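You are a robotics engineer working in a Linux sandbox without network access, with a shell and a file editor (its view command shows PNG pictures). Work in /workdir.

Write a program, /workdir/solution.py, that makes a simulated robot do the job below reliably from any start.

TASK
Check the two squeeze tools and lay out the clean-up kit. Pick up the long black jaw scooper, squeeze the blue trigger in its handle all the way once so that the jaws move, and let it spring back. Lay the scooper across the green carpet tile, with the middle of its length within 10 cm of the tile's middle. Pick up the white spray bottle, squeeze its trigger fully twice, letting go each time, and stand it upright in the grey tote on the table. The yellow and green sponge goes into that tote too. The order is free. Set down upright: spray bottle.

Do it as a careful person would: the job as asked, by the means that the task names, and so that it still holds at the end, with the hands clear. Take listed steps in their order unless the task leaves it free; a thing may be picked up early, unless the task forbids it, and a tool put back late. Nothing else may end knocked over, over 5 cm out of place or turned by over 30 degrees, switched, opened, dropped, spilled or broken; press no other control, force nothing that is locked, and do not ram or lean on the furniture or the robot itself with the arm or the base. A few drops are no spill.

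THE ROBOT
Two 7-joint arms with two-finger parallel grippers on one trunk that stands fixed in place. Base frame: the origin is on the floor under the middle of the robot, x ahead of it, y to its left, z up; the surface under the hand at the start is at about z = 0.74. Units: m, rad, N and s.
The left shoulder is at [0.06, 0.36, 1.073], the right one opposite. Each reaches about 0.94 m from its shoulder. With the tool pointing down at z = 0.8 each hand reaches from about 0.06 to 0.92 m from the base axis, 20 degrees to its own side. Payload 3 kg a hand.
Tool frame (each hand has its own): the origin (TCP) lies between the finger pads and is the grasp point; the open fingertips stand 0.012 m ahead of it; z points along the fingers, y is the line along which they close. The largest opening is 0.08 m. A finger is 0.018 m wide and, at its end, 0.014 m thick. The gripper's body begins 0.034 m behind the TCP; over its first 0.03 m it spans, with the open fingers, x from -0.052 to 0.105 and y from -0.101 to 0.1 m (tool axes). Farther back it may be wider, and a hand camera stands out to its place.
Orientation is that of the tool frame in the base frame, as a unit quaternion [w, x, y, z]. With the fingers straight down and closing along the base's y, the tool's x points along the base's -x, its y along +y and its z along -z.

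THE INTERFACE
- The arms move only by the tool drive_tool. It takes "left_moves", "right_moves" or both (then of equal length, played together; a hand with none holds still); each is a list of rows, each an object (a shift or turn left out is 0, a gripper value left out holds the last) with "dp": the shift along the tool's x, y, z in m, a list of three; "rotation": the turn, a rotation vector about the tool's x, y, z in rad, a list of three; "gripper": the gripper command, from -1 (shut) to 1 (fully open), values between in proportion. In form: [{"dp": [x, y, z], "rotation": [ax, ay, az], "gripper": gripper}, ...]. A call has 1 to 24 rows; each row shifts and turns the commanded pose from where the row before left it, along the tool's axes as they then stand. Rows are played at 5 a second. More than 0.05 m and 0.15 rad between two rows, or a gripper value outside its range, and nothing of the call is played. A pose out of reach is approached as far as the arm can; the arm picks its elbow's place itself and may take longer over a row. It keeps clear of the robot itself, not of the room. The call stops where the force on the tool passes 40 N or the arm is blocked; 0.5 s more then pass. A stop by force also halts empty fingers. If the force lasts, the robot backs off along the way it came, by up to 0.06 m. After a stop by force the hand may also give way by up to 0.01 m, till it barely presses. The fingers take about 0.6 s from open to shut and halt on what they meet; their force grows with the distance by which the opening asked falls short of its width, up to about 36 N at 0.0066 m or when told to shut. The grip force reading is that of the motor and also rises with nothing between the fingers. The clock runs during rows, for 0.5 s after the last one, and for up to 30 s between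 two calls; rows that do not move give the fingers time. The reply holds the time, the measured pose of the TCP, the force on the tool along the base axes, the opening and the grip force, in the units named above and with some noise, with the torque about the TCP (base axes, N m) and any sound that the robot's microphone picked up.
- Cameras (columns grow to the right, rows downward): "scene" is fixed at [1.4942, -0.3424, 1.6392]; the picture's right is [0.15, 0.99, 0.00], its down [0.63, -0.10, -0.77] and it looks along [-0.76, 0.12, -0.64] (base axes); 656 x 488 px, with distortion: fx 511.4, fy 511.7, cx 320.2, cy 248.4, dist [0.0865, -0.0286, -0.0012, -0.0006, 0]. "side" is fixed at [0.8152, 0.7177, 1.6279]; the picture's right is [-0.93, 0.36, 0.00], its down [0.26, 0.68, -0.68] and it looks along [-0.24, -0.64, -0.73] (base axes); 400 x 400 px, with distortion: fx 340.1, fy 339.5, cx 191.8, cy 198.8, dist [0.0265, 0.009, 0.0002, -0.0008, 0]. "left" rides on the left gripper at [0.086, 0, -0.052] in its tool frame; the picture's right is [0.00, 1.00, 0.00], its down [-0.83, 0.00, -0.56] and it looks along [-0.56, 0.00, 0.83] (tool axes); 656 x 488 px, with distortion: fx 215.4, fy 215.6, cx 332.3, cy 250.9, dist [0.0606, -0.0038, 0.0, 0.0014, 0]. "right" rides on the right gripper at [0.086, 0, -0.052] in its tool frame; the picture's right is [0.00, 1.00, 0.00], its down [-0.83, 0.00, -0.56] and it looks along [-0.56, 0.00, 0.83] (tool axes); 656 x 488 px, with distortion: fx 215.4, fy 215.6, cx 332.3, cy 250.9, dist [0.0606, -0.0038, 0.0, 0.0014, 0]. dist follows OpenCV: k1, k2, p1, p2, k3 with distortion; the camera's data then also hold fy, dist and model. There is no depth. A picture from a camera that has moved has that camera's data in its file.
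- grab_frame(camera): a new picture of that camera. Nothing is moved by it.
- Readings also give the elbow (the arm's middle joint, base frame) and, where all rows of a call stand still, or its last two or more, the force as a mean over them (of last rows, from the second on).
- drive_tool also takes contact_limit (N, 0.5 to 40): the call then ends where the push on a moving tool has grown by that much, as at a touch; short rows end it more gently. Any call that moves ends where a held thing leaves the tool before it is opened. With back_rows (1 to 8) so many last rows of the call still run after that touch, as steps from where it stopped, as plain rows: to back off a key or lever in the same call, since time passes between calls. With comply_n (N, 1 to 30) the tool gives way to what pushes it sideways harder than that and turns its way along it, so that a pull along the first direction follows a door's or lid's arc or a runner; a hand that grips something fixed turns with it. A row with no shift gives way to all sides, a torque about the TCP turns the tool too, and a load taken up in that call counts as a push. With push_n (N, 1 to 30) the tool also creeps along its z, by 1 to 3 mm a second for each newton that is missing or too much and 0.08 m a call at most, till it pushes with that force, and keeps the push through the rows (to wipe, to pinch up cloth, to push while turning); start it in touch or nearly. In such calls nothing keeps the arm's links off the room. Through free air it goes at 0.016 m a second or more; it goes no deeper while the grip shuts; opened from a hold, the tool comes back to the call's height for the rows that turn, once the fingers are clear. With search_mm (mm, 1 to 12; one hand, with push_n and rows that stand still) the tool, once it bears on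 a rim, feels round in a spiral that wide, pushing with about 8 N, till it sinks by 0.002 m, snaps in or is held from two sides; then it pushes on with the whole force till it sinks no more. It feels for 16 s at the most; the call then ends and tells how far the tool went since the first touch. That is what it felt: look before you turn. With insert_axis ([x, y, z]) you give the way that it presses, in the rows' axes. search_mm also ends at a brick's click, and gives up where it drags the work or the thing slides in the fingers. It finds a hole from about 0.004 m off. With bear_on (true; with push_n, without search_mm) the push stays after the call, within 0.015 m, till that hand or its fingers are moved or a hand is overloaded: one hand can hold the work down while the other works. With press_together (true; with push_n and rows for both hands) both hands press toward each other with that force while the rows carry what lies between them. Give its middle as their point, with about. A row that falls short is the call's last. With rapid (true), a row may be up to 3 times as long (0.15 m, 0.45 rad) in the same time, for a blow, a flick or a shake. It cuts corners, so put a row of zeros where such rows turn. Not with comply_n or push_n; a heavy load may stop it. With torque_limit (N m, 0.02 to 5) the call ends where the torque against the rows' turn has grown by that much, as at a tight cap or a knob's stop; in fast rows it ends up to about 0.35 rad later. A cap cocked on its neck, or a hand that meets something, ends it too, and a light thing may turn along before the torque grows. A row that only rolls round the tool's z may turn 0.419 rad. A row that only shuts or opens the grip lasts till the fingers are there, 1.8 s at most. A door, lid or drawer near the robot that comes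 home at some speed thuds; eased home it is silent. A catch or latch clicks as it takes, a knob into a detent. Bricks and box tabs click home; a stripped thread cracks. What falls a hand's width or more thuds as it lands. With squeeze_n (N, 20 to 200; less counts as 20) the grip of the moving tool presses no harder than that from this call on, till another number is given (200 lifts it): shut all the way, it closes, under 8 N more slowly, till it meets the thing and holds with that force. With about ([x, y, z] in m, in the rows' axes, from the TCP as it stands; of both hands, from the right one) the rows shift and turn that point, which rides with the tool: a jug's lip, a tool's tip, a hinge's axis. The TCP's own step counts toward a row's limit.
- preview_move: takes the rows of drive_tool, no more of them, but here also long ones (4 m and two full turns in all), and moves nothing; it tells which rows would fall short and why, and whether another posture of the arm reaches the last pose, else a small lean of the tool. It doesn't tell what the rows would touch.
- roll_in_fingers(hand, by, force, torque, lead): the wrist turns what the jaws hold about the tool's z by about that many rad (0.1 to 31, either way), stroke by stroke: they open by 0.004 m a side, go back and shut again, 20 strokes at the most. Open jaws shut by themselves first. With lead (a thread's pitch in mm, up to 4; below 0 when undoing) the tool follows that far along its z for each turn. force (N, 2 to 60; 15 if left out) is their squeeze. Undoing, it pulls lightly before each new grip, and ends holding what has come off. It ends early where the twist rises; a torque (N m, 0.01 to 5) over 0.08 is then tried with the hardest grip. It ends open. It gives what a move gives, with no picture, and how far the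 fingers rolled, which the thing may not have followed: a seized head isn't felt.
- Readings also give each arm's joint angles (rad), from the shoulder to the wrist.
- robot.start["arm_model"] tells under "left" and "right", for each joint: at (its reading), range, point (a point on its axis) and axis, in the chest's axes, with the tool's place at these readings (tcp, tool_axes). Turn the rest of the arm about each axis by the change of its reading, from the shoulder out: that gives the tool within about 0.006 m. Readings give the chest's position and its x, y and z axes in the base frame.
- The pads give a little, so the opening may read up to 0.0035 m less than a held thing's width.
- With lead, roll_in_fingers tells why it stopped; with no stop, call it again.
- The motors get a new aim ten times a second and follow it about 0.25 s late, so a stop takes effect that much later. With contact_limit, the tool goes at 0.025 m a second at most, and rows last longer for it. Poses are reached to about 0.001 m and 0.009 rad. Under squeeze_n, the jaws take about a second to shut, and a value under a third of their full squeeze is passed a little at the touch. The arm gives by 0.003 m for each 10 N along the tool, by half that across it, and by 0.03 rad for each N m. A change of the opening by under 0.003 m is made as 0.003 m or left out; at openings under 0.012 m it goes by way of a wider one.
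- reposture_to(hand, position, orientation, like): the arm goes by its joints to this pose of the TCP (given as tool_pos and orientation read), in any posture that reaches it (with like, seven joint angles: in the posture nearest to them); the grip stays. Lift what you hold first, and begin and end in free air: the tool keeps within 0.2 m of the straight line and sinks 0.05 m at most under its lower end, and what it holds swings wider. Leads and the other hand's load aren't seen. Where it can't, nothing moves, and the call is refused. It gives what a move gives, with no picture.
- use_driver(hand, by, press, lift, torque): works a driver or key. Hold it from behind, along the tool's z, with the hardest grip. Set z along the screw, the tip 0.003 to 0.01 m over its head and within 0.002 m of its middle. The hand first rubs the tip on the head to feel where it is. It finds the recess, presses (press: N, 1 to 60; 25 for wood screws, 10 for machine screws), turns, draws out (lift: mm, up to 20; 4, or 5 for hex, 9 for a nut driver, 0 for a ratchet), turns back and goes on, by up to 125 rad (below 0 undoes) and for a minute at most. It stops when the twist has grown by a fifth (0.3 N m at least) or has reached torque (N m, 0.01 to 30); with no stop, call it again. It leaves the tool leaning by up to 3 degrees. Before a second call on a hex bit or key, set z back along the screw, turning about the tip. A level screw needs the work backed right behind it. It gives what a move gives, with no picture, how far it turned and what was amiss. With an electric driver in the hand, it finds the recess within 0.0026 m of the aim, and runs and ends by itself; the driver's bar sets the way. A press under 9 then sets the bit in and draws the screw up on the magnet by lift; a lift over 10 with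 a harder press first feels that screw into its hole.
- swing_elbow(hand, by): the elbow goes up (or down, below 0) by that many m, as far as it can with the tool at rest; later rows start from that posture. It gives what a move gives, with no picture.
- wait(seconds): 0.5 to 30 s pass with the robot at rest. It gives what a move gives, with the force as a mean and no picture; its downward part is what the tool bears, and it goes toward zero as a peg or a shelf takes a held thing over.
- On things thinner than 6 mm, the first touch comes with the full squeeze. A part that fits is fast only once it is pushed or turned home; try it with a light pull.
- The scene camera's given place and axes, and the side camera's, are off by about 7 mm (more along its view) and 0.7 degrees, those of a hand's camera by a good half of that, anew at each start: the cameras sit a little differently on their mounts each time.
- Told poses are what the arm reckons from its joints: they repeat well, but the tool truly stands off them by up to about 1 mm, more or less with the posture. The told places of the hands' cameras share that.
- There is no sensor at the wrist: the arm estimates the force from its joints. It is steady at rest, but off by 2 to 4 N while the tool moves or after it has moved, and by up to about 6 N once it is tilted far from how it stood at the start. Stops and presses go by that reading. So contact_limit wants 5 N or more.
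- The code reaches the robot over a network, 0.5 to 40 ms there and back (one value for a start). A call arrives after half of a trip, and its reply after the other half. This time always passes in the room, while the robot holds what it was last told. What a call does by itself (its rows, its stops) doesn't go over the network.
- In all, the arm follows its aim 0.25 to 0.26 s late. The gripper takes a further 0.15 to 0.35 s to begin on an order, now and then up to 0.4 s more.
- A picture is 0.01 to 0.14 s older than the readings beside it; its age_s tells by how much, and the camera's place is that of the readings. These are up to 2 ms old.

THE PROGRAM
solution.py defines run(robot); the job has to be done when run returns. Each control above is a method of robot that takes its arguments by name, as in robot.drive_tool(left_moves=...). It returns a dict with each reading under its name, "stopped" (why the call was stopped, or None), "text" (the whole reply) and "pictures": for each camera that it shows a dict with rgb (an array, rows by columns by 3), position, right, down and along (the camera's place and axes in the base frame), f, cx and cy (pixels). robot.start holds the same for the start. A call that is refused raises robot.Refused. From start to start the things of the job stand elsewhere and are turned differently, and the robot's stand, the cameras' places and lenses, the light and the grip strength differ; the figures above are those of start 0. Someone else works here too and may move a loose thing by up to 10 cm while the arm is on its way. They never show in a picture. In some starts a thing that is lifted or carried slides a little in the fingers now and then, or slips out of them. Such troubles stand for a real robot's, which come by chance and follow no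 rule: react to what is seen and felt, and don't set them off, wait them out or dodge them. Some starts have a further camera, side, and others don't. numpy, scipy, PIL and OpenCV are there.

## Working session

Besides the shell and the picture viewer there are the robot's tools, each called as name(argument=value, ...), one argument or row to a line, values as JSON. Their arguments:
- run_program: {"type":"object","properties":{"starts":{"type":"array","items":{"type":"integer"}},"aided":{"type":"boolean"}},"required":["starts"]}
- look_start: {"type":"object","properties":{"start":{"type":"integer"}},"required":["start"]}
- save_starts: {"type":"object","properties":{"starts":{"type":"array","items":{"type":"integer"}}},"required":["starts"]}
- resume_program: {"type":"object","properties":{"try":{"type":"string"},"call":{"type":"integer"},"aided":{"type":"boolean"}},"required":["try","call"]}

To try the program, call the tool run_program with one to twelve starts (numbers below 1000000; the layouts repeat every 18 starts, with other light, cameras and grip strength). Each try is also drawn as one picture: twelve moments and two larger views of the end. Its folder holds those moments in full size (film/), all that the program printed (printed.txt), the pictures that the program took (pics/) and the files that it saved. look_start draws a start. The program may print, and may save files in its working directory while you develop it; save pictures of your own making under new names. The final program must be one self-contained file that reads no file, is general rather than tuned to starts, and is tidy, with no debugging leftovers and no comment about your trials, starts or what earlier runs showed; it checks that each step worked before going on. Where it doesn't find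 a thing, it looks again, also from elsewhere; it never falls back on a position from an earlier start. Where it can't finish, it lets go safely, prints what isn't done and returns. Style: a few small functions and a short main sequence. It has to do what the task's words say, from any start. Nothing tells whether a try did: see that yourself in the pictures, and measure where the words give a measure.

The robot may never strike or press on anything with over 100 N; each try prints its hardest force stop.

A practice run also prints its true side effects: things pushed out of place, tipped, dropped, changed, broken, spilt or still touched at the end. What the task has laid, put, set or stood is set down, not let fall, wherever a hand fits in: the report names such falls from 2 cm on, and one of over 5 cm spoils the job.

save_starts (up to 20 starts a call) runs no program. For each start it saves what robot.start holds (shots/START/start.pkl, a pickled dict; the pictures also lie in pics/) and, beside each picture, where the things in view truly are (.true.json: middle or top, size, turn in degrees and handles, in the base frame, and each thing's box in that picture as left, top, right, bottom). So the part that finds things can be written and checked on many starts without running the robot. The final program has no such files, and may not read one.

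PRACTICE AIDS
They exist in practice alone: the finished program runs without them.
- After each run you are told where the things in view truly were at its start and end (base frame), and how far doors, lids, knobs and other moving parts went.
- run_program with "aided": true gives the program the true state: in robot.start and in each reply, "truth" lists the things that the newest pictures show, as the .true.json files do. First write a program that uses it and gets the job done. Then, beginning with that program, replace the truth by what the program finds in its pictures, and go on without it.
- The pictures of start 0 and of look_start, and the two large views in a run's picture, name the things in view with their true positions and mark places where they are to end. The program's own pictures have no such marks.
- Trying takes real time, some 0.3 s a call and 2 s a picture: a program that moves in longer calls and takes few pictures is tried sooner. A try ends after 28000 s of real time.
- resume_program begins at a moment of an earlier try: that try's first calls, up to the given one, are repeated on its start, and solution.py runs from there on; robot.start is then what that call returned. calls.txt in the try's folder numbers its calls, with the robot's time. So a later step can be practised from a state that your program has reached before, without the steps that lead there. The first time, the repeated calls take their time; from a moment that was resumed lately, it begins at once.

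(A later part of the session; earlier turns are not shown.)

```bash
cd /workdir; sed -n 1,470p dev/main.py
```

```text
"""Checks the spray bottle and the jaw scooper and lays out the clean-up kit.

Each thing is a model of coloured convex parts, which is searched for in the hand cameras' pictures and fitted
again from close by. Parts are given in mm, all else in m and rad.
"""
import itertools
from collections import Counter

import cv2
import numpy as np
from scipy.optimize import minimize
from scipy.spatial.transform import Rotation

X, Y, UP = np.eye(3)
TABLE, TOTE_FLOOR, RIM, BOTTLE_TOP = 0.74, 0.744, 0.92, 1.015
TRAVEL = 1.09
TRIES = 6


class Trouble(Exception):
    """A step did not go as planned."""


def require(condition, complaint):
    if not condition:
        raise Trouble(complaint)


# ---------------------------------------------------------------- geometry

def unit(v):
    return np.asarray(v, float) / np.linalg.norm(v)


def rot(vector):
    return Rotation.from_rotvec(vector).as_matrix()


def wrap(angle):
    return (angle + np.pi) % (2 * np.pi) - np.pi


def frame(z, y):
    z = unit(z)
    y = unit(y - z * np.dot(y, z))
    return np.c_[np.cross(y, z), y, z]


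def downward(yaw=0.0, pitch=0.0):
    return rot(UP * yaw) @ rot(Y * pitch) @ frame(-UP, Y)


class Pose:
    """A place p with axes R. Calling it takes points from its own frame to the outer one."""

    def __init__(self, p=(0, 0, 0), R=np.eye(3)):
        self.p, self.R = np.array(p, float), R
        self.yaw = np.arctan2(R[1, 0], R[0, 0])

    def __call__(self, points):
        return np.asarray(points, float) @ self.R.T + self.p

    def __mul__(self, other):
        return Pose(self(other.p), self.R @ other.R)

    def __add__(self, shift):
        return Pose(self.p + shift, self.R)

    def inverse(self):
        return Pose(-self.R.T @ self.p, self.R.T)

    def at_height(self, z):
        return Pose([*self.p[:2], z], self.R)


def flat(x, y, yaw=0.0, z=TABLE):
    return Pose([x, y, z], rot(UP * yaw))


def apart(a, b):
    return np.linalg.norm(a.p[:2] - b.p[:2])


def box(xs, ys, zs):
    return np.array(list(itertools.product(xs, ys, zs))) / 1000


def rod(a, b, radius):
    turns = np.arange(12) * np.pi / 6
    ring = radius * np.c_[np.cos(turns), np.sin(turns)] @ np.linalg.svd([np.subtract(b, a)])[2][1:]
    return np.r_[ring + a, ring + b] / 1000


def slab(outline, half):
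    return np.array([(x, y, z) for x, z in outline for y in (-half, half)]) / 1000


def rails(course, radius):
    return [('black', rod((a, side * v, 0), (b, side * w, 0), radius))
            for side in (-1, 1) for (a, v), (b, w) in zip(course, course[1:])]


def placed(pose, parts):
    return [(colour, pose(part)) for colour, part in parts]


# ---------------------------------------------------------------- the things

class Thing:
    """half: its outline on the table; sides: how often it looks the same in a turn; looks: the ways it may lie.

    A look is a model, the parts of it to search for, and the likeness that it takes to believe in it.
    """

    def __init__(self, name, half, sides, *looks):
        self.name, self.half, self.sides, self.looks = name, half, sides, looks


PADS = [('black', box((-8, 8.5), (40 * side, 49 * side), (-6.2, 8.5))) for side in (-1, 1)]
CARPET = [('green', box((-160, 160), (-130, 130), (5,)))]
FOAM = [('yellow', box((-46, 46), (-31, 31), (0, 24))), ('green', box((-46, 46), (-31, 31), (24, 32)))]
FOAM_UPSIDE_DOWN = placed(Pose(UP * 0.032, rot(X * np.pi)), FOAM)
TUB = [('grey', np.r_[box((-164, 164), (-134, 134), (0,)), box((-168, 168), (-138, 138), (180,))])]
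LIP = [('white', box(xs, ys, (180,))) for s in (-1, 1)
       for xs, ys in (((-170, 170), (139 * s, 149 * s)), ((169 * s, 179 * s), (-140, 140)))]

# The bottle's frame has its origin in the middle of the base, and the nozzle toward -x.
SPRAYER = [('white', slab([(-44, 246), (-44, 270), (18, 270), (34, 261), (42, 235)], 11)),
           ('green', box((-58, -44), (-7, 7), (251, 267))),
           ('green', slab([(-40, 247), (-33, 247), (-40, 222), (-47, 222)], 6)),
           ('green', slab([(-47, 222), (-40, 222), (-39, 202), (-44, 202)], 6)),
           ('green', rod((0, 0, 210), (0, 0, 231), 16))]
SHOULDER = [('white', rod((0, 0, 180), (0, 0, 210), 13.5)),
            ('white', np.r_[rod((0, 0, 90), (0, 0, 108), 54) * [1, 0.53, 1], rod((0, 0, 176), (0, 0, 177), 15)])]
HEAD_HEIGHT, NECK_HEIGHT, COLLAR = 0.254, 0.192, np.array([0.016, 0, 0.214])
ON_ITS_SIDE = [placed(Pose([-NECK_HEIGHT, 0, 0.029], frame(X, UP * side)), SPRAYER + SHOULDER) for side in (-1, 1)]

# The scooper's frame has its origin in the grip bar, and the jaws toward -x.
HANDLE = (rails([(0, 38), (-6, 47), (-18, 50), (-190, 50), (-232, 39), (-338, 39)], 7)
          + rails([(-65, 35), (-185, 35), (-222, 20), (-240, 20)], 2.5)
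          + [('black', rod((0, -37, 0), (0, 37, 0), 12)), ('blue', rod((-63.5, -33, 0), (-63.5, 33, 0), 7)),
             ('black', box((-164, -155), (-45, 45), (-5, 5))), ('black', box((-135, -129), (-35, 35), (-3, 3))),
             ('black', box((-324, -236), (-38, 38), (-15, 15)))])
SHAFT = (rails([(-338, 39), (-385, 50), (-570, 50)], 7) + rails([(-324, 20), (-348, 20), (-385, 35), (-555, 35)], 2.5)
         + [('black', box((-398, -389), (-45, 45), (-5, 5))), ('black', box((-518, -511), (-35, 35), (-3, 3)))])
SCOOPER_AT_REST = Pose([0.33, 0, 0.012], rot(Y * 0.104))
CROSSBAR = Pose([-0.3935, 0, -0.002], frame(-UP, X))
FRAME = placed(SCOOPER_AT_REST, HANDLE + SHAFT)

TILE = Thing('tile', (0.16, 0.13), 2, (CARPET, CARPET, 0.25))
SPONGE = Thing('sponge', (0.048, 0.032), 2, (FOAM, FOAM[1:], 0.34), (FOAM_UPSIDE_DOWN, FOAM_UPSIDE_DOWN[:1], 0.45))
TOTE = Thing('tote', (0.18, 0.15), 2, (TUB + LIP, TUB, 0.36))
BOTTLE = Thing('spray bottle', (0.056, 0.03), 1, (SPRAYER, SPRAYER[:2], 0.3))
FALLEN = Thing('fallen bottle', (0.135, 0.03), 1, *((model, model[:-1], 0.3) for model in ON_ITS_SIDE))
SCOOPER = Thing('scooper', (0.345, 0.06), 1, (FRAME, [part for part in FRAME if part[0] == 'black'], 0.24))


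# ---------------------------------------------------------------- seeing

FAINT = {'green': 0.2, 'yellow': 0.2, 'blue': 0.2, 'black': 0.15, 'grey': 0.15, 'white': 0.05}


def fill(image, pixels, ink):
    cv2.fillConvexPoly(image, cv2.convexHull(np.int32(np.clip(pixels, -5000, 5000) * 16)), ink, cv2.LINE_AA, 4)


def contrast(image, valid, blur):
    around = cv2.GaussianBlur(image * valid, (0, 0), blur) / (cv2.GaussianBlur(valid, (0, 0), blur) + 1e-6)
    return (image - around) * valid


class View:
    """A picture without distortion, as maps of how much each pixel shows of each colour."""

    def __init__(self, picture, white, shift):
        self.K = np.array([[picture['f'], 0, picture['cx']], [0, picture['fy'], picture['cy']], [0, 0, 1]])
        self.camera = Pose(picture['position'], np.transpose([picture[k] for k in ('right', 'down', 'along')])) + shift
        rgb = cv2.GaussianBlur(np.float32(picture['rgb']), (0, 0), 0.7)
        rgba = cv2.undistort(np.dstack([rgb, np.ones_like(rgb[..., 0])]), self.K, np.array(picture['dist']))
        self.valid = np.float32(cv2.erode(rgba[..., 3], np.ones((5, 5))) > 0.99)
        self.white = self.table_colour(rgba[..., :3]) if white is None else white
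        r, g, b = np.float32(rgba[..., :3] / self.white).transpose(2, 0, 1)
        low, high = np.minimum.reduce([r, g, b]), np.maximum.reduce([r, g, b])
        maps = {'green': (g - np.maximum(r, b)) / (g + 0.1) / 0.2 - 0.2,
                'yellow': (np.minimum(r, g) - b) / (r + 0.1) / 0.3 - 0.3,
                'blue': (b - np.maximum(r, g)) / (b + 0.1) / 0.2 - 0.3,
                'black': (0.8 - np.maximum.reduce([r, 1.3 * g - 0.3 * r, b])) / 0.5,
                'grey': np.minimum.reduce([(0.95 - low) / 0.45, (low - 0.15) / 0.12, 10 * low / (high + 0.01) - 7.3]),
                'white': low / 1.3}
        self.maps = {colour: np.clip(values, 0, 1) for colour, values in maps.items()}

    def table_colour(self, rgb):
        samples = self.on_plane(rgb, TABLE, np.arange(0.35, 0.75, 0.01), np.arange(-0.6, 0.5, 0.01)).reshape(-1, 3)
        samples = samples[samples.min(1) > 0]
        return np.median(samples[samples.min(1) >= np.median(samples.min(1))], axis=0)

    def project(self, points):
        q = self.camera.inverse()(points)
        return q[..., :2] / np.maximum(q[..., 2:], 0.005) * self.K.diagonal()[:2] + self.K[:2, 2]

    def on_plane(self, image, z, xs, ys):
        grid = np.stack(np.meshgrid(xs, ys, [z], indexing='ij'), -1)[:, :, 0]
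        return cv2.remap(image, np.float32(self.project(grid)), None, cv2.INTER_LINEAR)

    def sight(self, points):
        """How well the view shows these points: the more of them and the nearer, the better."""
        seen = cv2.remap(self.valid, np.float32(self.project(points[None])), None, cv2.INTER_NEAREST).mean()
        return seen ** 2 / np.linalg.norm(points.mean(0) - self.camera.p)

    def hide(self, points):
        fill(self.valid, self.project(points), 0)


class Patch:
    """The piece of a view round a model, on which that model can be drawn in poses nearby."""

    def __init__(self, view, parts, pose, blur):
        colours = sorted({colour for colour, _ in parts})
        parts = sorted(parts, key=lambda part: -np.linalg.norm(pose(part[1].mean(0)) - view.camera.p))
        self.view, self.blur = view, blur
        self.inks = [[255 * (colour == c) for c in colours] for colour, _ in parts]
        self.points = np.concatenate([part for _, part in parts])
        self.cuts = np.cumsum([len(part) for _, part in parts])[:-1]
        pixels = view.project(pose(self.points))
        self.corner = np.clip(pixels.min(0) - 30, 0, np.subtract(view.valid.shape[::-1], 2)).astype(int)
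        end = np.maximum(pixels.max(0) + 30, self.corner + 2).astype(int)
        crop = np.s_[self.corner[1]:end[1], self.corner[0]:end[0]]
        self.valid = view.valid[crop]
        self.gains = np.dstack([np.tanh(contrast(view.maps[c][crop], self.valid, blur) / FAINT[c]) for c in colours])

    def draw(self, pose):
        image = np.zeros(self.gains.shape, np.uint8)
        for pixels, ink in zip(np.split(self.view.project(pose(self.points)) - self.corner, self.cuts), self.inks):
            fill(image, pixels, ink)
        return image

    def likeness(self, pose):
        """The share of the model's outline that the picture bears out, with most weight on the worst colour."""
        drawn = np.float32(self.draw(pose)) / 255
        ideal = np.dstack([contrast(layer, self.valid, self.blur) for layer in drawn.transpose(2, 0, 1)])
        found, sought = (ideal * self.gains).sum((0, 1)), abs(ideal).sum((0, 1))
        whole = found.sum() / (sought.sum() + 10)
        return (whole + ((found + 10 * whole) / (sought + 10)).min()) / 2


def fit(view, parts, pose, free='xyZ', blurs=(8, 4)):
    """Shifts (xyz) and turns (XYZ) a model about its own axes till it best covers its colours in the view."""
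    points = np.concatenate([part for _, part in parts])
    middle = points.mean(0)
    pixel = np.linalg.norm(pose(middle) - view.camera.p) / view.K[0, 0]
    steps = np.diag([pixel] * 3 + [pixel / points.std(0).max()] * 3)[['xyzXYZ'.index(k) for k in free]]

    def moved(values):
        shift, turn = np.split(values @ steps, 2)
        return pose * Pose(middle + shift - rot(turn) @ middle, rot(turn))

    def cost(values):
        return -np.vdot(patch.draw(moved(values)), patch.gains)

    best = np.zeros(len(free))
    for blur in blurs:
        patch = Patch(view, parts, moved(best), blur)
        for size in (blur, -blur / 3):
            simplex = best + size * np.eye(len(free) + 1, len(free), -1)
            best = minimize(cost, best, method='Nelder-Mead',
                            options={'initial_simplex': simplex, 'xatol': 0.1, 'fatol': np.inf}).x
    return moved(best), patch.likeness(moved(best))


def layer(views, colour, z, xs, ys, blur):
    """The contrast in one colour on a level plane, from all views together; the nearer ones count more."""
    total, weight = 0, 0.2
    for view in views:
        x, y, height = view.camera.p
        nearness = 0.16 / ((xs[:, None] - x) ** 2 + (ys - y) ** 2 + (height - z) ** 2)
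        valid, shown = (view.on_plane(image, z, xs, ys) for image in (view.valid, view.maps[colour]))
        total += nearness * np.tanh(contrast(shown, valid, blur) / FAINT[colour])
        weight += nearness * valid
    return np.float32(total / weight)


def scan(views, thing, marks, middle, spread):
    """Yields the likeliest places of a thing, matching each of its marks on the plane at the mark's height."""
    radius = max(np.hypot(*part.T[:2]).max() for _, part in marks)
    cell = np.clip(radius / 40, 0.004, 0.007)
    blur = max(2.0, thing.half[1] / cell / 6)
    half = int(radius / cell + 3 * blur)
    xs, ys = (np.arange(m - s - radius, m + s + radius, cell) for m, s in zip(middle, spread))
    yaws = np.arange(0, 2 * np.pi / thing.sides, min(0.17, 3 * cell / radius))
    keys = [(colour, TABLE + round(part[:, 2].max(), 2)) for colour, part in marks]
    layers = {key: layer(views, *key, xs, ys, blur) for key in set(keys)}

    def match(yaw):
        stencils = {key: np.zeros((2 * half + 1,) * 2, np.uint8) for key in layers}
        for key, (_, part) in zip(keys, marks):
            fill(stencils[key], flat(0, 0, yaw)(part)[:, 1::-1] / cell + half, 255)
        found, sought = Counter(), Counter()
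        for (colour, z), stencil in stencils.items():
            ideal = np.float32(stencil) - cv2.GaussianBlur(np.float32(stencil), (0, 0), blur)
            found[colour] += cv2.filter2D(layers[colour, z], -1, ideal, borderType=cv2.BORDER_CONSTANT)
            sought[colour] += abs(ideal).sum()
        return np.min([found[colour] / sought[colour] for colour in found], axis=0)

    scores = np.array([match(yaw) for yaw in yaws])
    scores[:, (abs(xs - middle[0]) > spread[0])[:, None] | (abs(ys - middle[1]) > spread[1])] = -np.inf
    for _ in range(4):
        k, i, j = np.unravel_index(scores.argmax(), scores.shape)
        yield flat(xs[i], ys[j], yaws[k])
        scores[np.ix_(np.cos(yaws - yaws[k]) > 0.8, abs(xs - xs[i]) < 0.025, abs(ys - ys[j]) < 0.025)] = -np.inf


def confirm(views, thing, model, guess):
    """Fits a guess in each of the three views that show it best. Returns its likeness and its pose."""
    points = guess(np.concatenate([part for _, part in model]))
    views = sorted(views, key=lambda view: -view.sight(points))[:3]
    fits = [fit(view, model, guess, blurs=(7,) if thing.half[1] > 0.1 else (4,))
            for view in views if view.sight(points) >= 0.3 * views[0].sight(points)]
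    grades = sorted(likeness for _, likeness in fits)
    pose = next(pose for pose, likeness in fits if likeness >= grades[-1] - 0.1)
    return max(np.mean(grades[-2:]), grades[-1] - 0.1), pose


def find(views, thing, before=None, close=False):
    """The likeliest pose of a thing on the table, or close to where it was, and its likeness beyond the needed."""
    area = (before.p, (0.12, 0.12)) if close else ((0.64, -0.1), (0.42, 0.68))
    results = []
    for model, marks, needed in thing.looks:
        for guess in filter(None, [before, *scan(views, thing, marks, *area)]):
            likeness, pose = confirm(views, thing, model, guess)
            results.append((likeness - needed + 0.06 * close + 0.04 * (guess is before), pose))
    return max(results, key=lambda result: result[0])


# ---------------------------------------------------------------- the hands

class Hand:
    """One arm. Both hands share the readings, so that each knows of a slip while the other one moves."""

    def __init__(self, robot, name, readings):
        self.robot, self.name, self.readings = robot, name, readings
        self.side = 1 if name == 'left' else -1
        self.shoulder = np.array([0.06, 0.36 * self.side, 1.073])
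        self.home = Pose([0.42, 0.55 * self.side, 1.2], downward())
        self.white, self.camera_error = None, None
        self.command = 0.08
        self.way_back = []

    def reading(self, key):
        return self.readings[f'{self.name}_{key}']

    @property
    def pose(self):
        return Pose(self.reading('tool_pos'), Rotation.from_quat(np.roll(self.reading('orientation'), -1)).as_matrix())

    @property
    def width(self):
        return self.reading('gripper_width')

    def bearing(self, pose):
        return np.arctan2(*(pose.p - self.shoulder)[1::-1])

    def wrist(self, pose):
        """The wrist's centre, and the way from the tool's axis to it."""
        inward = frame(pose.R[:, 2], self.shoulder - pose.p)[:, 1]
        return pose([0, 0, -0.207]) + 0.088 * inward, inward

    def reach_left(self, pose):
        return 0.715 - np.linalg.norm(self.wrist(pose)[0] - self.shoulder)

    def roll_left(self, pose):
        yaw = np.arctan2(-pose.R[0, 1], pose.R[1, 1])
        return 2.86 - abs(wrap(self.side * (yaw - self.bearing(pose)) + 0.785))

    def balls(self, pose):
        """Centres and radii of balls that outline the gripper, the wrist and the forearm."""
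        wrist, inward = self.wrist(pose)
        span = self.shoulder - wrist
        bend = np.arccos(np.clip((span @ span + 0.393 ** 2 - 0.326 ** 2) / (2 * 0.393 * np.linalg.norm(span)), -1, 1))
        forearm = frame(span, UP) @ [0, np.sin(bend), np.cos(bend)]
        bulge = wrist + 0.075 * np.cross(inward, pose.R[:, 2])
        links = [pose([0, 0, -0.15]), pose([0, 0, -0.22]), wrist, bulge, bulge + 0.08 * forearm,
                 wrist + 0.1 * forearm, wrist + 0.2 * forearm]
        body = pose(box((-52, 0, 52, 105), (-101, -50, 0, 50, 101), (-34, -90)))
        return np.r_[body, links], np.r_[np.zeros(len(body)), np.full(len(links), 0.056)]

    def rows(self, goal, step):
        """Rows along the straight line to a goal, rolling the way that keeps the last joint in its range."""
        turn = self.pose.R.T @ goal.R
        roll = 2 * np.arctan2(*Rotation.from_matrix(turn).as_quat()[2:])
        joint = self.reading('joint angles')[6] - self.side * (self.bearing(goal) - self.bearing(self.pose))
        roll = -self.side * (wrap(joint - self.side * roll + 0.785) - 0.785 - joint)
        swing = Rotation.from_matrix(turn @ rot(-UP * roll)).as_rotvec()
        shift = goal.p - self.pose.p
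        count = int(max(np.linalg.norm(shift) / step, (np.linalg.norm(swing) + abs(roll)) / 0.14)) + 1
        axes = [self.pose.R @ rot(swing * t) @ rot(UP * roll * t) for t in np.linspace(0, 1, count + 1)]
        return [{'dp': (a.T @ shift / count).tolist(), 'rotation': Rotation.from_matrix(a.T @ b).as_rotvec().tolist()}
                for a, b in zip(axes, axes[1:])]

    def drive(self, rows, **options):
        """Plays rows, and tells why they were stopped, if they were."""
        for first in range(0, len(rows), 24):
            try:
                reply = self.robot.drive_tool(**{f'{self.name}_moves': rows[first:first + 24]}, **options)
            except self.robot.Refused as refusal:
                return f'refused: {refusal}'
            self.readings.update(reply)
            if reply['stopped']:
                return reply['stopped']
        return None

    def move(self, goal, step=0.045, slack=0.012, **options):
        stop = self.drive(self.rows(goal, step), **options)
        require(not stop, stop)
        require(np.linalg.norm(self.pose.p - goal.p) < slack, f'the {self.name} hand fell short of its goal')

    def travel(self, goal):
        """Goes to a pose by way of the free air above all things."""
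        if self.pose.p[2] < TRAVEL - 0.01:
            self.move(self.pose.at_height(TRAVEL), slack=0.05)
        if goal.p[2] < TRAVEL:
            self.move(goal.at_height(TRAVEL), slack=0.1)
        self.move(goal, slack=0.1)

    def grip(self, width, shift=0.0):
        self.command = width
        if self.drive([{'gripper': width / 0.04 - 1, 'dp': [0, shift, 0]}] + [{}] * (2 if shift else 5)):
            self.drive([{'gripper': width / 0.04 - 1}] + [{}] * 3)

    def holds(self):
        return self.width > 0.004 and self.reading('gripper_force') > 1.5 and self.command < 0.06

    def take(self, goal, width, expected, thing):
        """Feels its way down to a grasp, closes the fingers and checks that they met the thing."""
        self.move(goal + UP * 0.035, 0.03, contact_limit=14)
        self.move(goal, 0.01, contact_limit=10)
        self.grip(width)
        self.way_back = [goal]
        require(self.holds() and abs(self.width - expected) < 0.004, f'the fingers missed the {thing.name}')

    def carry(self, goal, step=0.025, **options):
        self.move(goal, step, **options)
        require(self.holds(), 'the load slipped out of the fingers')
        self.way_back.append(goal)

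    def set_down(self, goal, opening=0.08, press=0.012):
        """Lowers the load till something bears it, and lets go."""
        self.carry(goal + UP * 0.03, contact_limit=14)
        for _ in range(3):
            height = self.pose.p[2]
            stop = self.drive(self.rows(goal + UP * -press, 0.005), contact_limit=6)
            if not stop or height - self.pose.p[2] < 0.003:
                break
        require(self.holds(), 'the load slipped out of the fingers')
        self.grip(opening)
        self.way_back = []

    def withdraw(self):
        """Takes a load back the way it came and sets it down there, opens the fingers and goes home."""
        if self.way_back and self.holds():
            for pose in self.way_back[:0:-1]:
                self.drive(self.rows(pose, 0.025))
            for _ in range(2):
                self.drive(self.rows(self.way_back[0], 0.01), contact_limit=10)
        self.way_back = []
        if self.pose.p[2] < TRAVEL - 0.01:
            self.grip(min(self.width + 0.03, 0.08))
            self.drive(self.rows(self.pose * Pose([0, 0, -0.07]), 0.02))
            self.drive(self.rows(self.pose.at_height(max(TRAVEL, self.pose.p[2])), 0.04))
        if apart(self.pose, self.home) > 0.01 or self.command < 0.08:
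            self.grip(0.08)
```

```bash
cd /workdir; sed -n 470,930p dev/main.py
```

```text
            self.grip(0.08)
            self.drive(self.rows(self.home, 0.045))

    def look(self):
        picture = self.robot.grab_frame(camera=self.name)['pictures'][self.name]
        if self.camera_error is None:
            self.calibrate(picture)
        view = View(picture, self.white, self.pose.R @ -self.camera_error)
        for side in (-1, 1):
            inner = side * self.width * 500
            view.hide(self.pose(box((-10, 10), (inner - side, inner + side * 15), (-8, 10))))
            view.hide(self.pose(np.r_[box((-10, 10), (inner + side * 6, inner + side * 18), (-5,)),
                                      box((-14, 14), (inner + side * 12, inner + side * 48), (-50,))]))
        view.valid[430:] = 0
        return view

    def calibrate(self, picture):
        """Takes the table's colour as white, and the camera's true place from where it shows the open pads."""
        view = View(picture, None, 0.0)
        pads = fit(view, PADS, self.pose, 'xyz', (8, 3))[0]
        self.white, self.camera_error = view.white, (self.pose.inverse() * pads).p

    def look_from(self, eye, target):
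        """Takes a picture with the camera at eye, aimed at a point (x, y) of the table."""
        dx, dy = np.subtract(target, eye[:2])
        attitude = downward(np.arctan2(dy, dx), 0.594 - np.arctan2(np.hypot(dx, dy), eye[2] - TABLE))
        self.travel(Pose(eye, attitude) * Pose([-0.086, 0, 0.052]))
        return self.look()


# ---------------------------------------------------------------- the work place

class Bench:
    """Both hands, where each thing was last seen, how often it has been squeezed, and whether it was set down."""

    def __init__(self, robot):
        readings = dict(robot.start)
        self.left, self.right = Hand(robot, 'left', readings), Hand(robot, 'right', readings)
        self.seen, self.squeezes, self.laid = {}, Counter(), set()
        self.shifts = itertools.cycle([0.0, 0.05, -0.05])
        self.surveyed = False

    def __getitem__(self, thing):
        require(thing in self.seen, f'the {thing.name} is not to be seen')
        return self.seen[thing]

    def obstacle(self, thing):
        """Where a thing is to be kept clear of; far off, if it is not on the table."""
        return self.seen.get(thing, flat(9, 9))

    def survey(self):
        """Looks over the table with both hands, from other places each time, and notes what it finds."""
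        shift, views = next(self.shifts), []
        self.withdraw()
        for hand, sights in ((self.right, ((0.48, -0.3, 0.5, -0.3), (0.58, -0.1, 0.78, 0.04), (0.42, -0.55, 0.6, -0.55))),
                             (self.left, ((0.6, 0.13, 0.98, 0.13), (0.42, 0.0, 0.53, 0.0), (0.42, 0.42, 0.53, 0.42)))):
            views += [hand.look_from([x + shift / 2, y + shift, 1.3], [u + shift / 2, v + shift]) for x, y, u, v in sights]
            hand.withdraw()
        found = {thing: find(views, thing, self.seen.get(thing)) for thing in (TOTE, TILE, SCOOPER, SPONGE, BOTTLE, FALLEN)}
        self.seen.update({thing: pose for thing, (margin, pose) in found.items() if margin > 0})
        self.seen.pop(BOTTLE if found[FALLEN][0] > max(found[BOTTLE][0], 0) else FALLEN, None)
        self.surveyed = True

    def relocate(self, view, thing):
        """Finds a thing again close to where it was, and tells whether it has stayed there."""
        before = self[thing]
        margin, now = find([view], thing, self.seen.pop(thing), close=True)
        require(margin > 0, f'the {thing.name} is not where it seemed to be')
        self.seen[thing] = now
        return apart(now, before) < 0.02 and abs(wrap(thing.sides * (now.yaw - before.yaw))) < 0.3

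    def approach(self, hand, thing, viewpoint):
        """Brings a hand over a thing, till the thing is seen from there where it was expected."""
        for _ in range(3):
            hand.travel(viewpoint(self[thing]))
            if self.relocate(hand.look(), thing):
                return self[thing]
        raise Trouble(f'the {thing.name} does not stay in place')

    def take(self, hand, thing, grasp, width, expected):
        self.seen.pop(thing)
        self.laid.discard(thing)
        hand.take(grasp, width, expected, thing)

    def withdraw(self):
        for hand in sorted((self.left, self.right), key=lambda h: bool(h.way_back)):
            hand.withdraw()


def outline(thing, pose):
    return pose(box(np.linspace(-1, 1, 9) * thing.half[0], np.linspace(-1, 1, 3) * thing.half[1], (0,)) * 1000)


def gaps(points, thing, pose):
    """How far points lie outside a thing's outline, seen from above; below 0 inside it."""
    q = abs(pose.inverse()(points)[:, :2]) - thing.half


def arm_gap(hand, pose, thing, where):
    """How far an arm stays from the standing bottle or from the tote's walls."""
    centres, radii = hand.balls(pose)
    across = gaps(centres, thing, where)
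    across, top = (abs(across + 0.009) - 0.009, RIM) if thing is TOTE else (across, BOTTLE_TOP)
    return (np.hypot(np.maximum(across, 0), np.maximum(centres[:, 2] - top, 0)) - radii).min()


def in_tote(bench, thing):
    return gaps(bench.obstacle(thing).p[None], TOTE, bench[TOTE])[0] < -0.02


def put_in_tote(bench, goal, press):
    """Sets the left hand's load down in the tote, unless the tote is seen to have been moved."""
    margin, tote = find([bench.left.look()], TOTE, bench[TOTE], close=True)
    require(margin < 0 or apart(tote, bench[TOTE]) < 0.025, 'the tote has been moved')
    bench.left.set_down(goal, press=press)


def squeeze(hand, stages):
    """Closes the fingers on a trigger and opens them again. Returns the narrowest opening reached.

    A stage is an opening with a shift of the hand along y, which keeps the finger behind the trigger at rest.
    """
    start = hand.pose
    for width, shift in stages:
        hand.grip(width, shift - (start.inverse() * hand.pose).p[1])
    hand.grip(0.0)
    narrowest = hand.width
    hand.grip(0.08)
    hand.move(start, 0.005)
    return narrowest


# ---------------------------------------------------------------- the spray bottle

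def head_grasp(hand, bottle):
    grasps = [bottle * Pose(UP * HEAD_HEIGHT, downward(yaw)) for yaw in (0, np.pi)]
    return max(grasps, key=lambda grasp: min(hand.roll_left(grasp), hand.roll_left(Pose([0.42, -0.2, 1], grasp.R))))


def low_way_gap(bench, bottle, goal):
    shifts = np.linspace(0.1, 1, 12)[:, None] * (goal.p - bottle.p)
    return gaps((outline(BOTTLE, bottle) + shifts[:, None]).reshape(-1, 3), TOTE, bench[TOTE]).min()


def free_spot(bench, room_for, aside=-0.16):
    """A level place for the bottle, nozzle ahead, within reach of both hands and out of the sponge's way."""
    def merit(spot):
        base = outline(BOTTLE, spot)
        tile, scooper, tote = (gaps(base, thing, bench.obstacle(thing)) for thing in (TILE, SCOOPER, TOTE))
        room = [max(tile.min(), -tile.max() - 0.005) + 0.015, scooper.min(), tote.min() - 0.03, room_for(spot),
                bench.left.reach_left(spot * Pose(UP * 0.46, downward())), apart(spot, bench.obstacle(SPONGE)) - 0.22]
        return np.minimum(np.subtract(room, 0.03), 0).sum() - 0.03 * apart(spot, flat(0.42, aside))
    return max((flat(x, y, np.pi) for x in (0.39, 0.42, 0.45) for y in aside + np.arange(-9, 4) / 50), key=merit)


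def neck_grasp(bench, hand, fallen):
    """How a hand gets at the lying bottle's neck from above, and the room that it has there."""
    def pose(yaw, pitch, lean):
        return fallen * Pose(UP * 0.029, rot(X * lean) @ downward(yaw, pitch))

    def room(grasp):
        return min(arm_gap(hand, grasp, TOTE, bench[TOTE]), hand.reach_left(grasp) + 0.005, hand.roll_left(grasp) / 10)

    def merit(choice):
        return min(room(pose(*choice)), 0.02) + 0.001 * choice[0] - 0.01 * choice[1] - 0.02 * abs(choice[2])
    grasp = pose(*max(itertools.product((np.pi, 0), (0, 0.2), (0, -0.2, 0.2, -0.35, 0.35)), key=merit))
    return grasp, room(grasp)


def raise_bottle(bench):
    """Stands a fallen bottle up again. Held by the neck, it tips till its head bears on the gripper."""
    hand = max((bench.left, bench.right), key=lambda h: min(neck_grasp(bench, h, bench[FALLEN])[1], 0.01))
    require(neck_grasp(bench, hand, bench[FALLEN])[1] > -0.005, 'no hand can get at the fallen bottle')
    for height in (0.3, 0.18):
        fallen = bench.approach(hand, FALLEN, lambda f: neck_grasp(bench, hand, f)[0] + UP * height)
    grasp = neck_grasp(bench, hand, fallen)[0]
    toward = np.sign(grasp.R[:, 0] @ fallen.R[:, 0])

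    def over(spot, height, turn=1.25 + 0.1 * toward):
        heading = hand.bearing(spot) + 0.4 * toward * hand.side + np.pi * (toward > 0)
        return Pose([*spot.p[:2], height], downward(heading, toward * turn))
    spot = free_spot(bench, lambda s: arm_gap(hand, over(s, TABLE + NECK_HEIGHT), TOTE, bench[TOTE]), -0.16 * hand.side)
    hand.grip(0.046)
    bench.take(hand, FALLEN, grasp, 0.0, 0.029)
    for pose in (grasp.at_height(1.06), over(spot, 1.06, 0), over(spot, 1.06)):
        hand.carry(pose, slack=0.04)
    hand.set_down(over(spot, TABLE + NECK_HEIGHT), opening=0.043)
    for opening in (0.055, 0.08):
        hand.move(hand.pose + UP * -0.005)
        hand.grip(opening)
    hand.move(hand.pose + UP * -0.005)
    hand.move(hand.pose + unit(hand.pose.R[:, 2] * [1, 1, 0]) * -0.08, 0.01)
    bench.survey()


def fetch_bottle(bench):
    """Takes the bottle by its head and brings it over a free spot. Returns that, and the hand's pose on the bottle."""
    hand = bench.left
    bottle = bench.approach(hand, BOTTLE, lambda b: head_grasp(hand, b) * Pose([0, 0, -0.115], rot(Y * 0.35)))
    spot = free_spot(bench, lambda s: low_way_gap(bench, bottle, s) + 0.015)
    grasp = head_grasp(hand, bottle)
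    lift = UP * (0.06 if low_way_gap(bench, bottle, spot) > 0.005 else RIM - TABLE + 0.035)
    hold = bottle.inverse() * grasp
    bench.take(hand, BOTTLE, grasp, 0.0, 0.024)
    hand.carry(grasp + lift, 0.015)
    hand.carry(Pose((spot * hold).p, grasp.R) + lift)
    hand.carry(spot * hold + UP * 0.06)
    hand.way_back = [spot * hold, hand.pose]
    return spot, hold


def inspect_bottle(bench, expected):
    """Looks at the held bottle with the right hand, and checks that it still hangs well in the left one."""
    bench.right.move(trigger_grasp(expected) * Pose([0, 0, -0.12]))
    bottle, likeness = fit(bench.right.look(), SPRAYER + SHOULDER, expected, 'xzY', (14, 4))
    require(likeness > 0.15, 'the bottle is not to be seen in the hand')
    require(abs(bottle.p[2] - expected.p[2]) < 0.009 and bottle.R[2, 2] > np.cos(0.07), 'the bottle slid in the fingers')
    return bottle


def trigger_grasp(bottle):
    return bottle * Pose(COLLAR - X * 0.032, frame(-Y, X))


def check_bottle(bench, expected):
    """Squeezes the held bottle's trigger with the right hand till it has gone all the way twice."""
    hand = bench.right
    beside = Pose(trigger_grasp(expected).p + [0, -0.22, 0.08], frame([0, 1, -1], -X))
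    hand.travel(beside)
    bottle = inspect_bottle(bench, expected)
    while bench.squeezes[BOTTLE] < 2:
        hand.move(trigger_grasp(bottle), 0.015)
        narrowest = squeeze(hand, ((0.064, 0.0), (0.060, 0.003), (0.0, 0.0055)))
        require(0.047 < narrowest < 0.055, "the bottle's trigger did not go all the way")
        bench.squeezes[BOTTLE] += 1
        bottle = inspect_bottle(bench, expected)
    hand.move(beside)
    hand.travel(hand.home)


def bottle_place(bench, hold):
    """Where the bottle stands clear of the tote's walls and the sponge, and the hand's pose high over that place."""
    hand, tote = bench.left, bench[TOTE]

    def over(place, lean):
        axis = np.cross(UP, unit((hand.shoulder - place.p) * [1, 1, 0]))
        return Pose([*place.p[:2], RIM + 0.03 + 0.05 * lean], rot(axis * lean) @ place.R) * hold

    def merit(choice):
        place, lean = choice
        base = outline(BOTTLE, place)
        room = [-gaps(base, TOTE, tote).max() - 0.018, gaps(base, SPONGE, bench.obstacle(SPONGE)).min(),
                hand.reach_left(over(place, lean)) + 0.015, hand.roll_left(place * hold) / 10]
        turn = abs(wrap(place.yaw - np.pi))
        return min(*room, 0.028) - 0.02 * lean - 0.002 * turn - 0.02 * apart(place, hand.pose)
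    places = (tote * flat(x, y, yaw, TOTE_FLOOR - TABLE) for x in np.linspace(-0.112, 0.112, 11)
              for y in np.linspace(-0.096, 0.096, 13) for yaw in np.arange(4) * np.pi / 2)
    place, lean = max(itertools.product(places, (0, 0.08, 0.16)), key=merit)
    return place, over(place, lean)


def do_bottle(bench):
    hand = bench.left
    if FALLEN in bench.seen:
        raise_bottle(bench)
    _, hold = fetch_bottle(bench)
    check_bottle(bench, hand.pose * hold.inverse())
    place, over = bottle_place(bench, hold)
    hand.carry(hand.pose.at_height(over.p[2]), 0.035)
    hand.carry(over, 0.03)
    put_in_tote(bench, place * hold, press=0.012)
    bench.seen[BOTTLE] = place.at_height(TABLE)
    bench.laid.add(BOTTLE)
    bench.approach(hand, BOTTLE, lambda _: place * hold * Pose([0, 0, -0.115], rot(Y * 0.2)))


def bottle_done(bench):
    return bench.squeezes[BOTTLE] == 2 and BOTTLE in bench.laid and in_tote(bench, BOTTLE)


# ---------------------------------------------------------------- the sponge

def sponge_grasp(bench, sponge):
    hand = bench.left

    def merit(choice):
        grasp = sponge * Pose(UP * 0.024, downward(*choice))
        room = [arm_gap(hand, grasp, TOTE, bench[TOTE]), hand.reach_left(grasp), hand.roll_left(grasp) / 20]
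        return min(*room, 0.03) - 0.03 * abs(choice[1]) + 0.001 * hand.roll_left(grasp)
    return sponge * Pose(UP * 0.024, downward(*max(itertools.product((0, np.pi), (0, -0.15, 0.15)), key=merit)))


def sponge_release(bench):
    """The hand's pose for setting the sponge down near the tote's middle, as clear of the walls as can be."""
    hand, tote = bench.left, bench[TOTE]

    def pose(x, y, yaw, pitch):
        return tote * Pose([x, y, TOTE_FLOOR - TABLE + 0.026 + 0.04 * abs(pitch)], downward(yaw, pitch))

    def merit(choice):
        release = pose(*choice)
        room = [arm_gap(hand, release, TOTE, tote), hand.reach_left(release) + 0.01, hand.roll_left(release) / 20]
        return min(room) - 0.03 * abs(choice[3]) - 0.1 * np.hypot(*choice[:2])
    shifts = np.linspace(-0.04, 0.04, 9)
    return pose(*max(itertools.product(shifts, shifts, np.arange(4) * np.pi / 2, (0, -0.1, -0.2)), key=merit))


def bottle_gap(bench, *poses):
    return min(arm_gap(bench.left, pose, BOTTLE, bench.obstacle(BOTTLE)) for pose in poses)


def do_sponge(bench):
    hand, release = bench.left, sponge_release(bench)
    if bottle_gap(bench, sponge_grasp(bench, bench[SPONGE]), release) < 0.05:
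        spot, hold = fetch_bottle(bench)
        hand.set_down(spot * hold)
        bench.seen[BOTTLE] = spot
    sponge = bench.approach(hand, SPONGE, lambda s: sponge_grasp(bench, s).at_height(1.06) * Pose(R=rot(Y * 0.25)))
    grasp = sponge_grasp(bench, sponge)
    require(bottle_gap(bench, grasp) > 0.02, "the bottle is in the sponge's way")
    bench.take(hand, SPONGE, grasp, 0.048, 0.048)
    hand.carry(grasp.at_height(1.07), 0.035)
    hand.carry(release.at_height(1.07), 0.035)
    put_in_tote(bench, release, press=0.0)
    bench.seen[SPONGE] = flat(*release.p[:2], release.yaw)
    bench.approach(hand, SPONGE, lambda _: release.at_height(1.06) * Pose(R=rot(Y * 0.25)))


def sponge_done(bench):
    return in_tote(bench, SPONGE)


# ---------------------------------------------------------------- the scooper

def crossbar_grasp(scooper):
    return scooper * SCOOPER_AT_REST * CROSSBAR


def hook(along, height, tilt):
    """The left hand's pose in the scooper's frame, given the tip of the finger that goes behind the trigger."""
    return Pose([along, 0, height], rot(Y * -tilt) @ frame(-UP, X)) * Pose([0, 0.04, -0.012])


def squeeze_spot(bench):
    """Where the scooper is held in the air, so that the left hand gets at its handle clear of tote and bottle."""
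    def merit(spot):
        pose = spot * SCOOPER_AT_REST * hook(-0.06, -0.012, 0)
        room = [arm_gap(bench.left, pose, thing, bench.obstacle(thing)) for thing in (TOTE, BOTTLE)]
        room += [bench.left.reach_left(pose), gaps(outline(SCOOPER, spot), TOTE, bench[TOTE]).min()]
        return min(*room, 0.05) - 0.05 * apart(spot, bench[TILE])
    return max((flat(x, y, np.pi / 2, TABLE + 0.11) for x in (0.41, 0.45, 0.49) for y in np.arange(-0.56, -0.4, 0.02)),
               key=merit)


def find_handle(bench):
    """Measures the held scooper's handle with the left hand, first from above and then from close by."""
    expected = handle = bench.right.pose * CROSSBAR.inverse()
    for height, go in ((0.2, bench.left.travel), (0.09, bench.left.move)):
        go(handle * Pose([-0.05, -0.03, height], frame(-UP, X) @ rot(Y * 0.25)))
        handle, likeness = fit(bench.left.look(), HANDLE, handle, 'xyzYZ', (10, 3))
        require(likeness > 0.18 and np.linalg.norm(handle.p - expected.p) < 0.03, 'the scooper slid in the fingers')
    return handle


def check_scooper(bench):
    """The handle is wider than the fingers open, so one finger hooks the trigger and draws it in a little first."""
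    hand, handle = bench.left, find_handle(bench)
    way = [handle * hook(*stage) for stage in ((-0.078, 0.03, 0.3), (-0.078, -0.005, 0.3), (-0.06, -0.006, 0.3))]
    for pose, step in zip(way, (0.03, 0.01, 0.005)):
        hand.move(pose, step)
    hand.move(handle * hook(-0.061, -0.012, 0), 0.005)
    narrowest = squeeze(hand, ((0.072, 0.0), (0.066, 0.002), (0.06, 0.005), (0.0, 0.009)))
    bench.squeezes[SCOOPER] += 0.044 < narrowest < 0.052
    for pose in (way[2], handle * hook(-0.076, -0.002, 0.3), way[0]):
        hand.move(pose, 0.006)
    require(bench.squeezes[SCOOPER], "the scooper's trigger did not go all the way")


def scooper_place(bench, tile):
    """Over the tile's middle and clear of the tote, turned if need be to keep the jaws off the table's edges."""
    def merit(place):
        jaws, grip = place([[-0.34, 0, 0], [0.33, 0, 0]])
        room = gaps(outline(SCOOPER, place), TOTE, bench[TOTE]).min()
        outward = max(-0.83 - jaws[1], 0) + max(0.41 - jaws[0], 0) + 0.1 * max(0.34 - grip[0], 0)
        return 4 * min(room, 0.04) - 2 * outward - 0.5 * apart(place, tile) - 0.06 * abs(place.yaw - np.pi / 2)
    return max((flat(*tile.p[:2], np.pi / 2 + turn) * flat(along, across, z=0) for along in np.linspace(-0.024, 0.024, 5)
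                for across in (-0.025, 0, 0.025) for turn in np.linspace(-0.5, 1.0, 16)), key=merit)


def do_scooper(bench):
    hand, spot = bench.right, squeeze_spot(bench)
    origin = bench.approach(hand, SCOOPER, lambda s: crossbar_grasp(s) * Pose([0, 0, -0.22], rot(Y * 0.3)))
    hand.grip(0.04)
    bench.take(hand, SCOOPER, crossbar_grasp(origin), 0.0, 0.01)
    hand.carry(hand.pose + UP * 0.11, 0.015)
    if not bench.squeezes[SCOOPER]:
        hand.carry(crossbar_grasp(spot))
        check_scooper(bench)
    bench.relocate(bench.left.look_from([0.47, -0.03, 1.25], bench[TILE].p[:2]), TILE)
    place = scooper_place(bench, bench[TILE])
    hand.carry(crossbar_grasp(place) + UP * 0.08)
    hand.set_down(crossbar_grasp(place), opening=0.04)
    bench.seen[SCOOPER] = place
    bench.laid.add(SCOOPER)
    bench.survey()


def scooper_done(bench):
    return bench.squeezes[SCOOPER] and SCOOPER in bench.laid and apart(bench[SCOOPER], bench[TILE]) < 0.05


# ---------------------------------------------------------------- the job

STEPS = (('the sponge lies in the tote', do_sponge, sponge_done),
         ('the spray bottle has been squeezed twice and stands in the tote', do_bottle, bottle_done),
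         ('the scooper has been squeezed once and lies across the tile', do_scooper, scooper_done))


def attempt(bench, step, done):
    """Does a step till its result is seen; after trouble it frees the hands, looks anew and begins the step again."""
    for tries_left in range(TRIES, -1, -1):
        try:
            if not bench.surveyed:
                bench.survey()
            if done(bench):
                return True
            if tries_left:
                step(bench)
        except Trouble as trouble:
            print(f'Trouble: {trouble}')
            bench.surveyed = False
    return False


def run(robot):
    bench = Bench(robot)
    for _, step, done in STEPS:
        attempt(bench, step, done)
    results = [(aim, attempt(bench, step, done)) for aim, step, done in STEPS]
    bench.withdraw()
    for aim, reached in results:
        print('Done:' if reached else 'NOT DONE:', aim)
```

```bash
cd /workdir; cat dev/harness.py; cat dev/lg.sh; cat dev/mk.sh; cat dev/inject.py; ls; ls runs 2>/dev/null | tail -20
```

```text
# ---- development logging
import pickle as _pk, time as _tm, traceback as _tb, sys as _sys
np.set_printoptions(precision=3, suppress=True, linewidth=200)
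_log = open('log.txt', 'w'); _L = []; _T = [0.0]
def _say(*a): print('%6.1f' % _T[0], *a, file=_log, flush=True)
def _who(): return '>'.join(f.name for f in _tb.extract_stack()[:-2] if f.name not in ('run', '<module>', 'attempt', 'drive', '_run', 'wrapped') and 'solution' in f.filename)[-48:]
class _Robot:
    def __init__(s, r): s.r = r; s.start = r.start; s.Refused = r.Refused; s.last = r.start; s.n = 0
    def __getattr__(s, k):
        def wrapped(**kw):
            rep = getattr(s.r, k)(**kw); s.n += 1
            if k == 'grab_frame':
                h = kw['camera']; _L.append((s.n, h, rep['pictures'][h], rep.get('truth'), s.last.get(h + '_tool_pos'), s.last.get(h + '_orientation'), s.last.get(h + '_gripper_width'), _who()))
                _say('#%d' % s.n, 'pic', len(_L) - 1, h, _who())
            elif 'left_tool_pos' in rep:
                s.last = rep; _T[0] = rep['time_s']; h = 'right' if 'right_moves' in kw or kw.get('hand') == 'right' else 'left'
                _say('#%d' % s.n, h[0], _who(), np.array(rep[h + '_tool_pos']), 'w%.4f' % rep[h + '_gripper_width'], 'g%.0f' % rep[h + '_gripper_force'], 'F', np.round(rep[h + '_wrist_force']).astype(int), 'q', np.round(rep[h + '_joint angles'], 1), ('!! ' + rep['stopped'].split('): ')[-1][:48]) if rep['stopped'] else '', rep.get('heard') or '')
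            return rep
        return wrapped
_fit = fit
def fit(view, parts, pose, free='xyZ', blurs=(8, 4)):
    p, q = _fit(view, parts, pose, free, blurs)
    if free != 'xyZ': _say('   fit', free, 'd', (pose.inverse() * p).p * 1000, 'rot', np.degrees(Rotation.from_matrix(pose.R.T @ p.R).as_rotvec()).round(1), 'q%.2f' % q)
    return p, q
_Q = []; _find = find; _confirm = confirm
def confirm(*a):
    r = _confirm(*a); _Q.append(r); return r
def find(views, thing, before=None, close=False):
    _Q.clear(); g, p = _find(views, thing, before, close)
    same = lambda o: apart(o, p) < .02 and abs(wrap(thing.sides * (o.yaw - p.yaw))) < .4
    _say('   find', thing.name, p.p[:2], round(float(np.degrees(p.yaw))), 'moved %.3f' % apart(p, before) if before else '', 'margin %.2f' % g, 'q %.2f other %.2f' % (max(q for q, o in _Q if same(o)), max([q for q, o in _Q if not same(o)], default=0)))
    return g, p
_require = require
def require(c, complaint):
    if not c: _say('TROUBLE', complaint)
    _require(c, complaint)
_run = run
def run(robot):
    try: _run(_Robot(robot))
    finally:
        _say('END cpu', _tm.process_time()); _pk.dump(_L, open('log.pkl', 'wb'))
#!/bin/sh
# lg.sh run before after : context round TROUBLE lines
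sed -E -e 's/ q \[[-0-9. ]*\]  ?(!!|$| )/ \1/' -e 's/ +/ /g' -e 's/travel>move/tv/' -e 's/the force on the tool //' runs/$1/log.txt | grep -B${2:-6} -A${3:-3} -E "${4:-TROUBLE}" | cut -c1-150
#!/bin/sh
cd /workdir; if [ "$1" = final ]; then cp dev/main.py solution.py; else cat dev/main.py dev/harness.py > solution.py; fi; python -m py_compile solution.py; rm -rf __pycache__


# ---- development: let go of the bottle once in the high carry, to practise the recovery
_carry = Hand.carry; _dropped = []
def carry(self, goal, step=0.025, **o):
    if self.name == 'left' and step == 0.03 and goal.p[2] > 1.15 and not _dropped:
        _dropped.append(1)
        f = FRACTIONS[int(abs(self.robot.start['left_tool_pos'][1]) * 10000) % len(FRACTIONS)]
        rows = self.rows(goal, step); k = max(1, int(len(rows) * f))
        rows = rows[:k] + [dict(r, gripper=0.0) for r in rows[k:k + 3]] + [{'gripper': 0.0}] * 2
        _say('INJECT drop at', f); self.drive(rows); self.drive([{'gripper': -1}] * 4)
        require(False, 'injected drop')
    _carry(self, goal, step, **o)
Hand.carry = carry
FRACTIONS = (0.15, 0.3, 0.22, 0.4)
STEPS = STEPS[1:2]; TRIES = 3
dev
out
pics
runs
shots
solution.py
start0
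014_start1
015_start1
016_start0
016_start1
016_start5
016_start7
016_start8
016_start9
017_start11
017_start12
017_start19
017_start22
017_start23
017_start24
017_start25
017_start27
017_start28
017_start30
017_start31
017_start7
```

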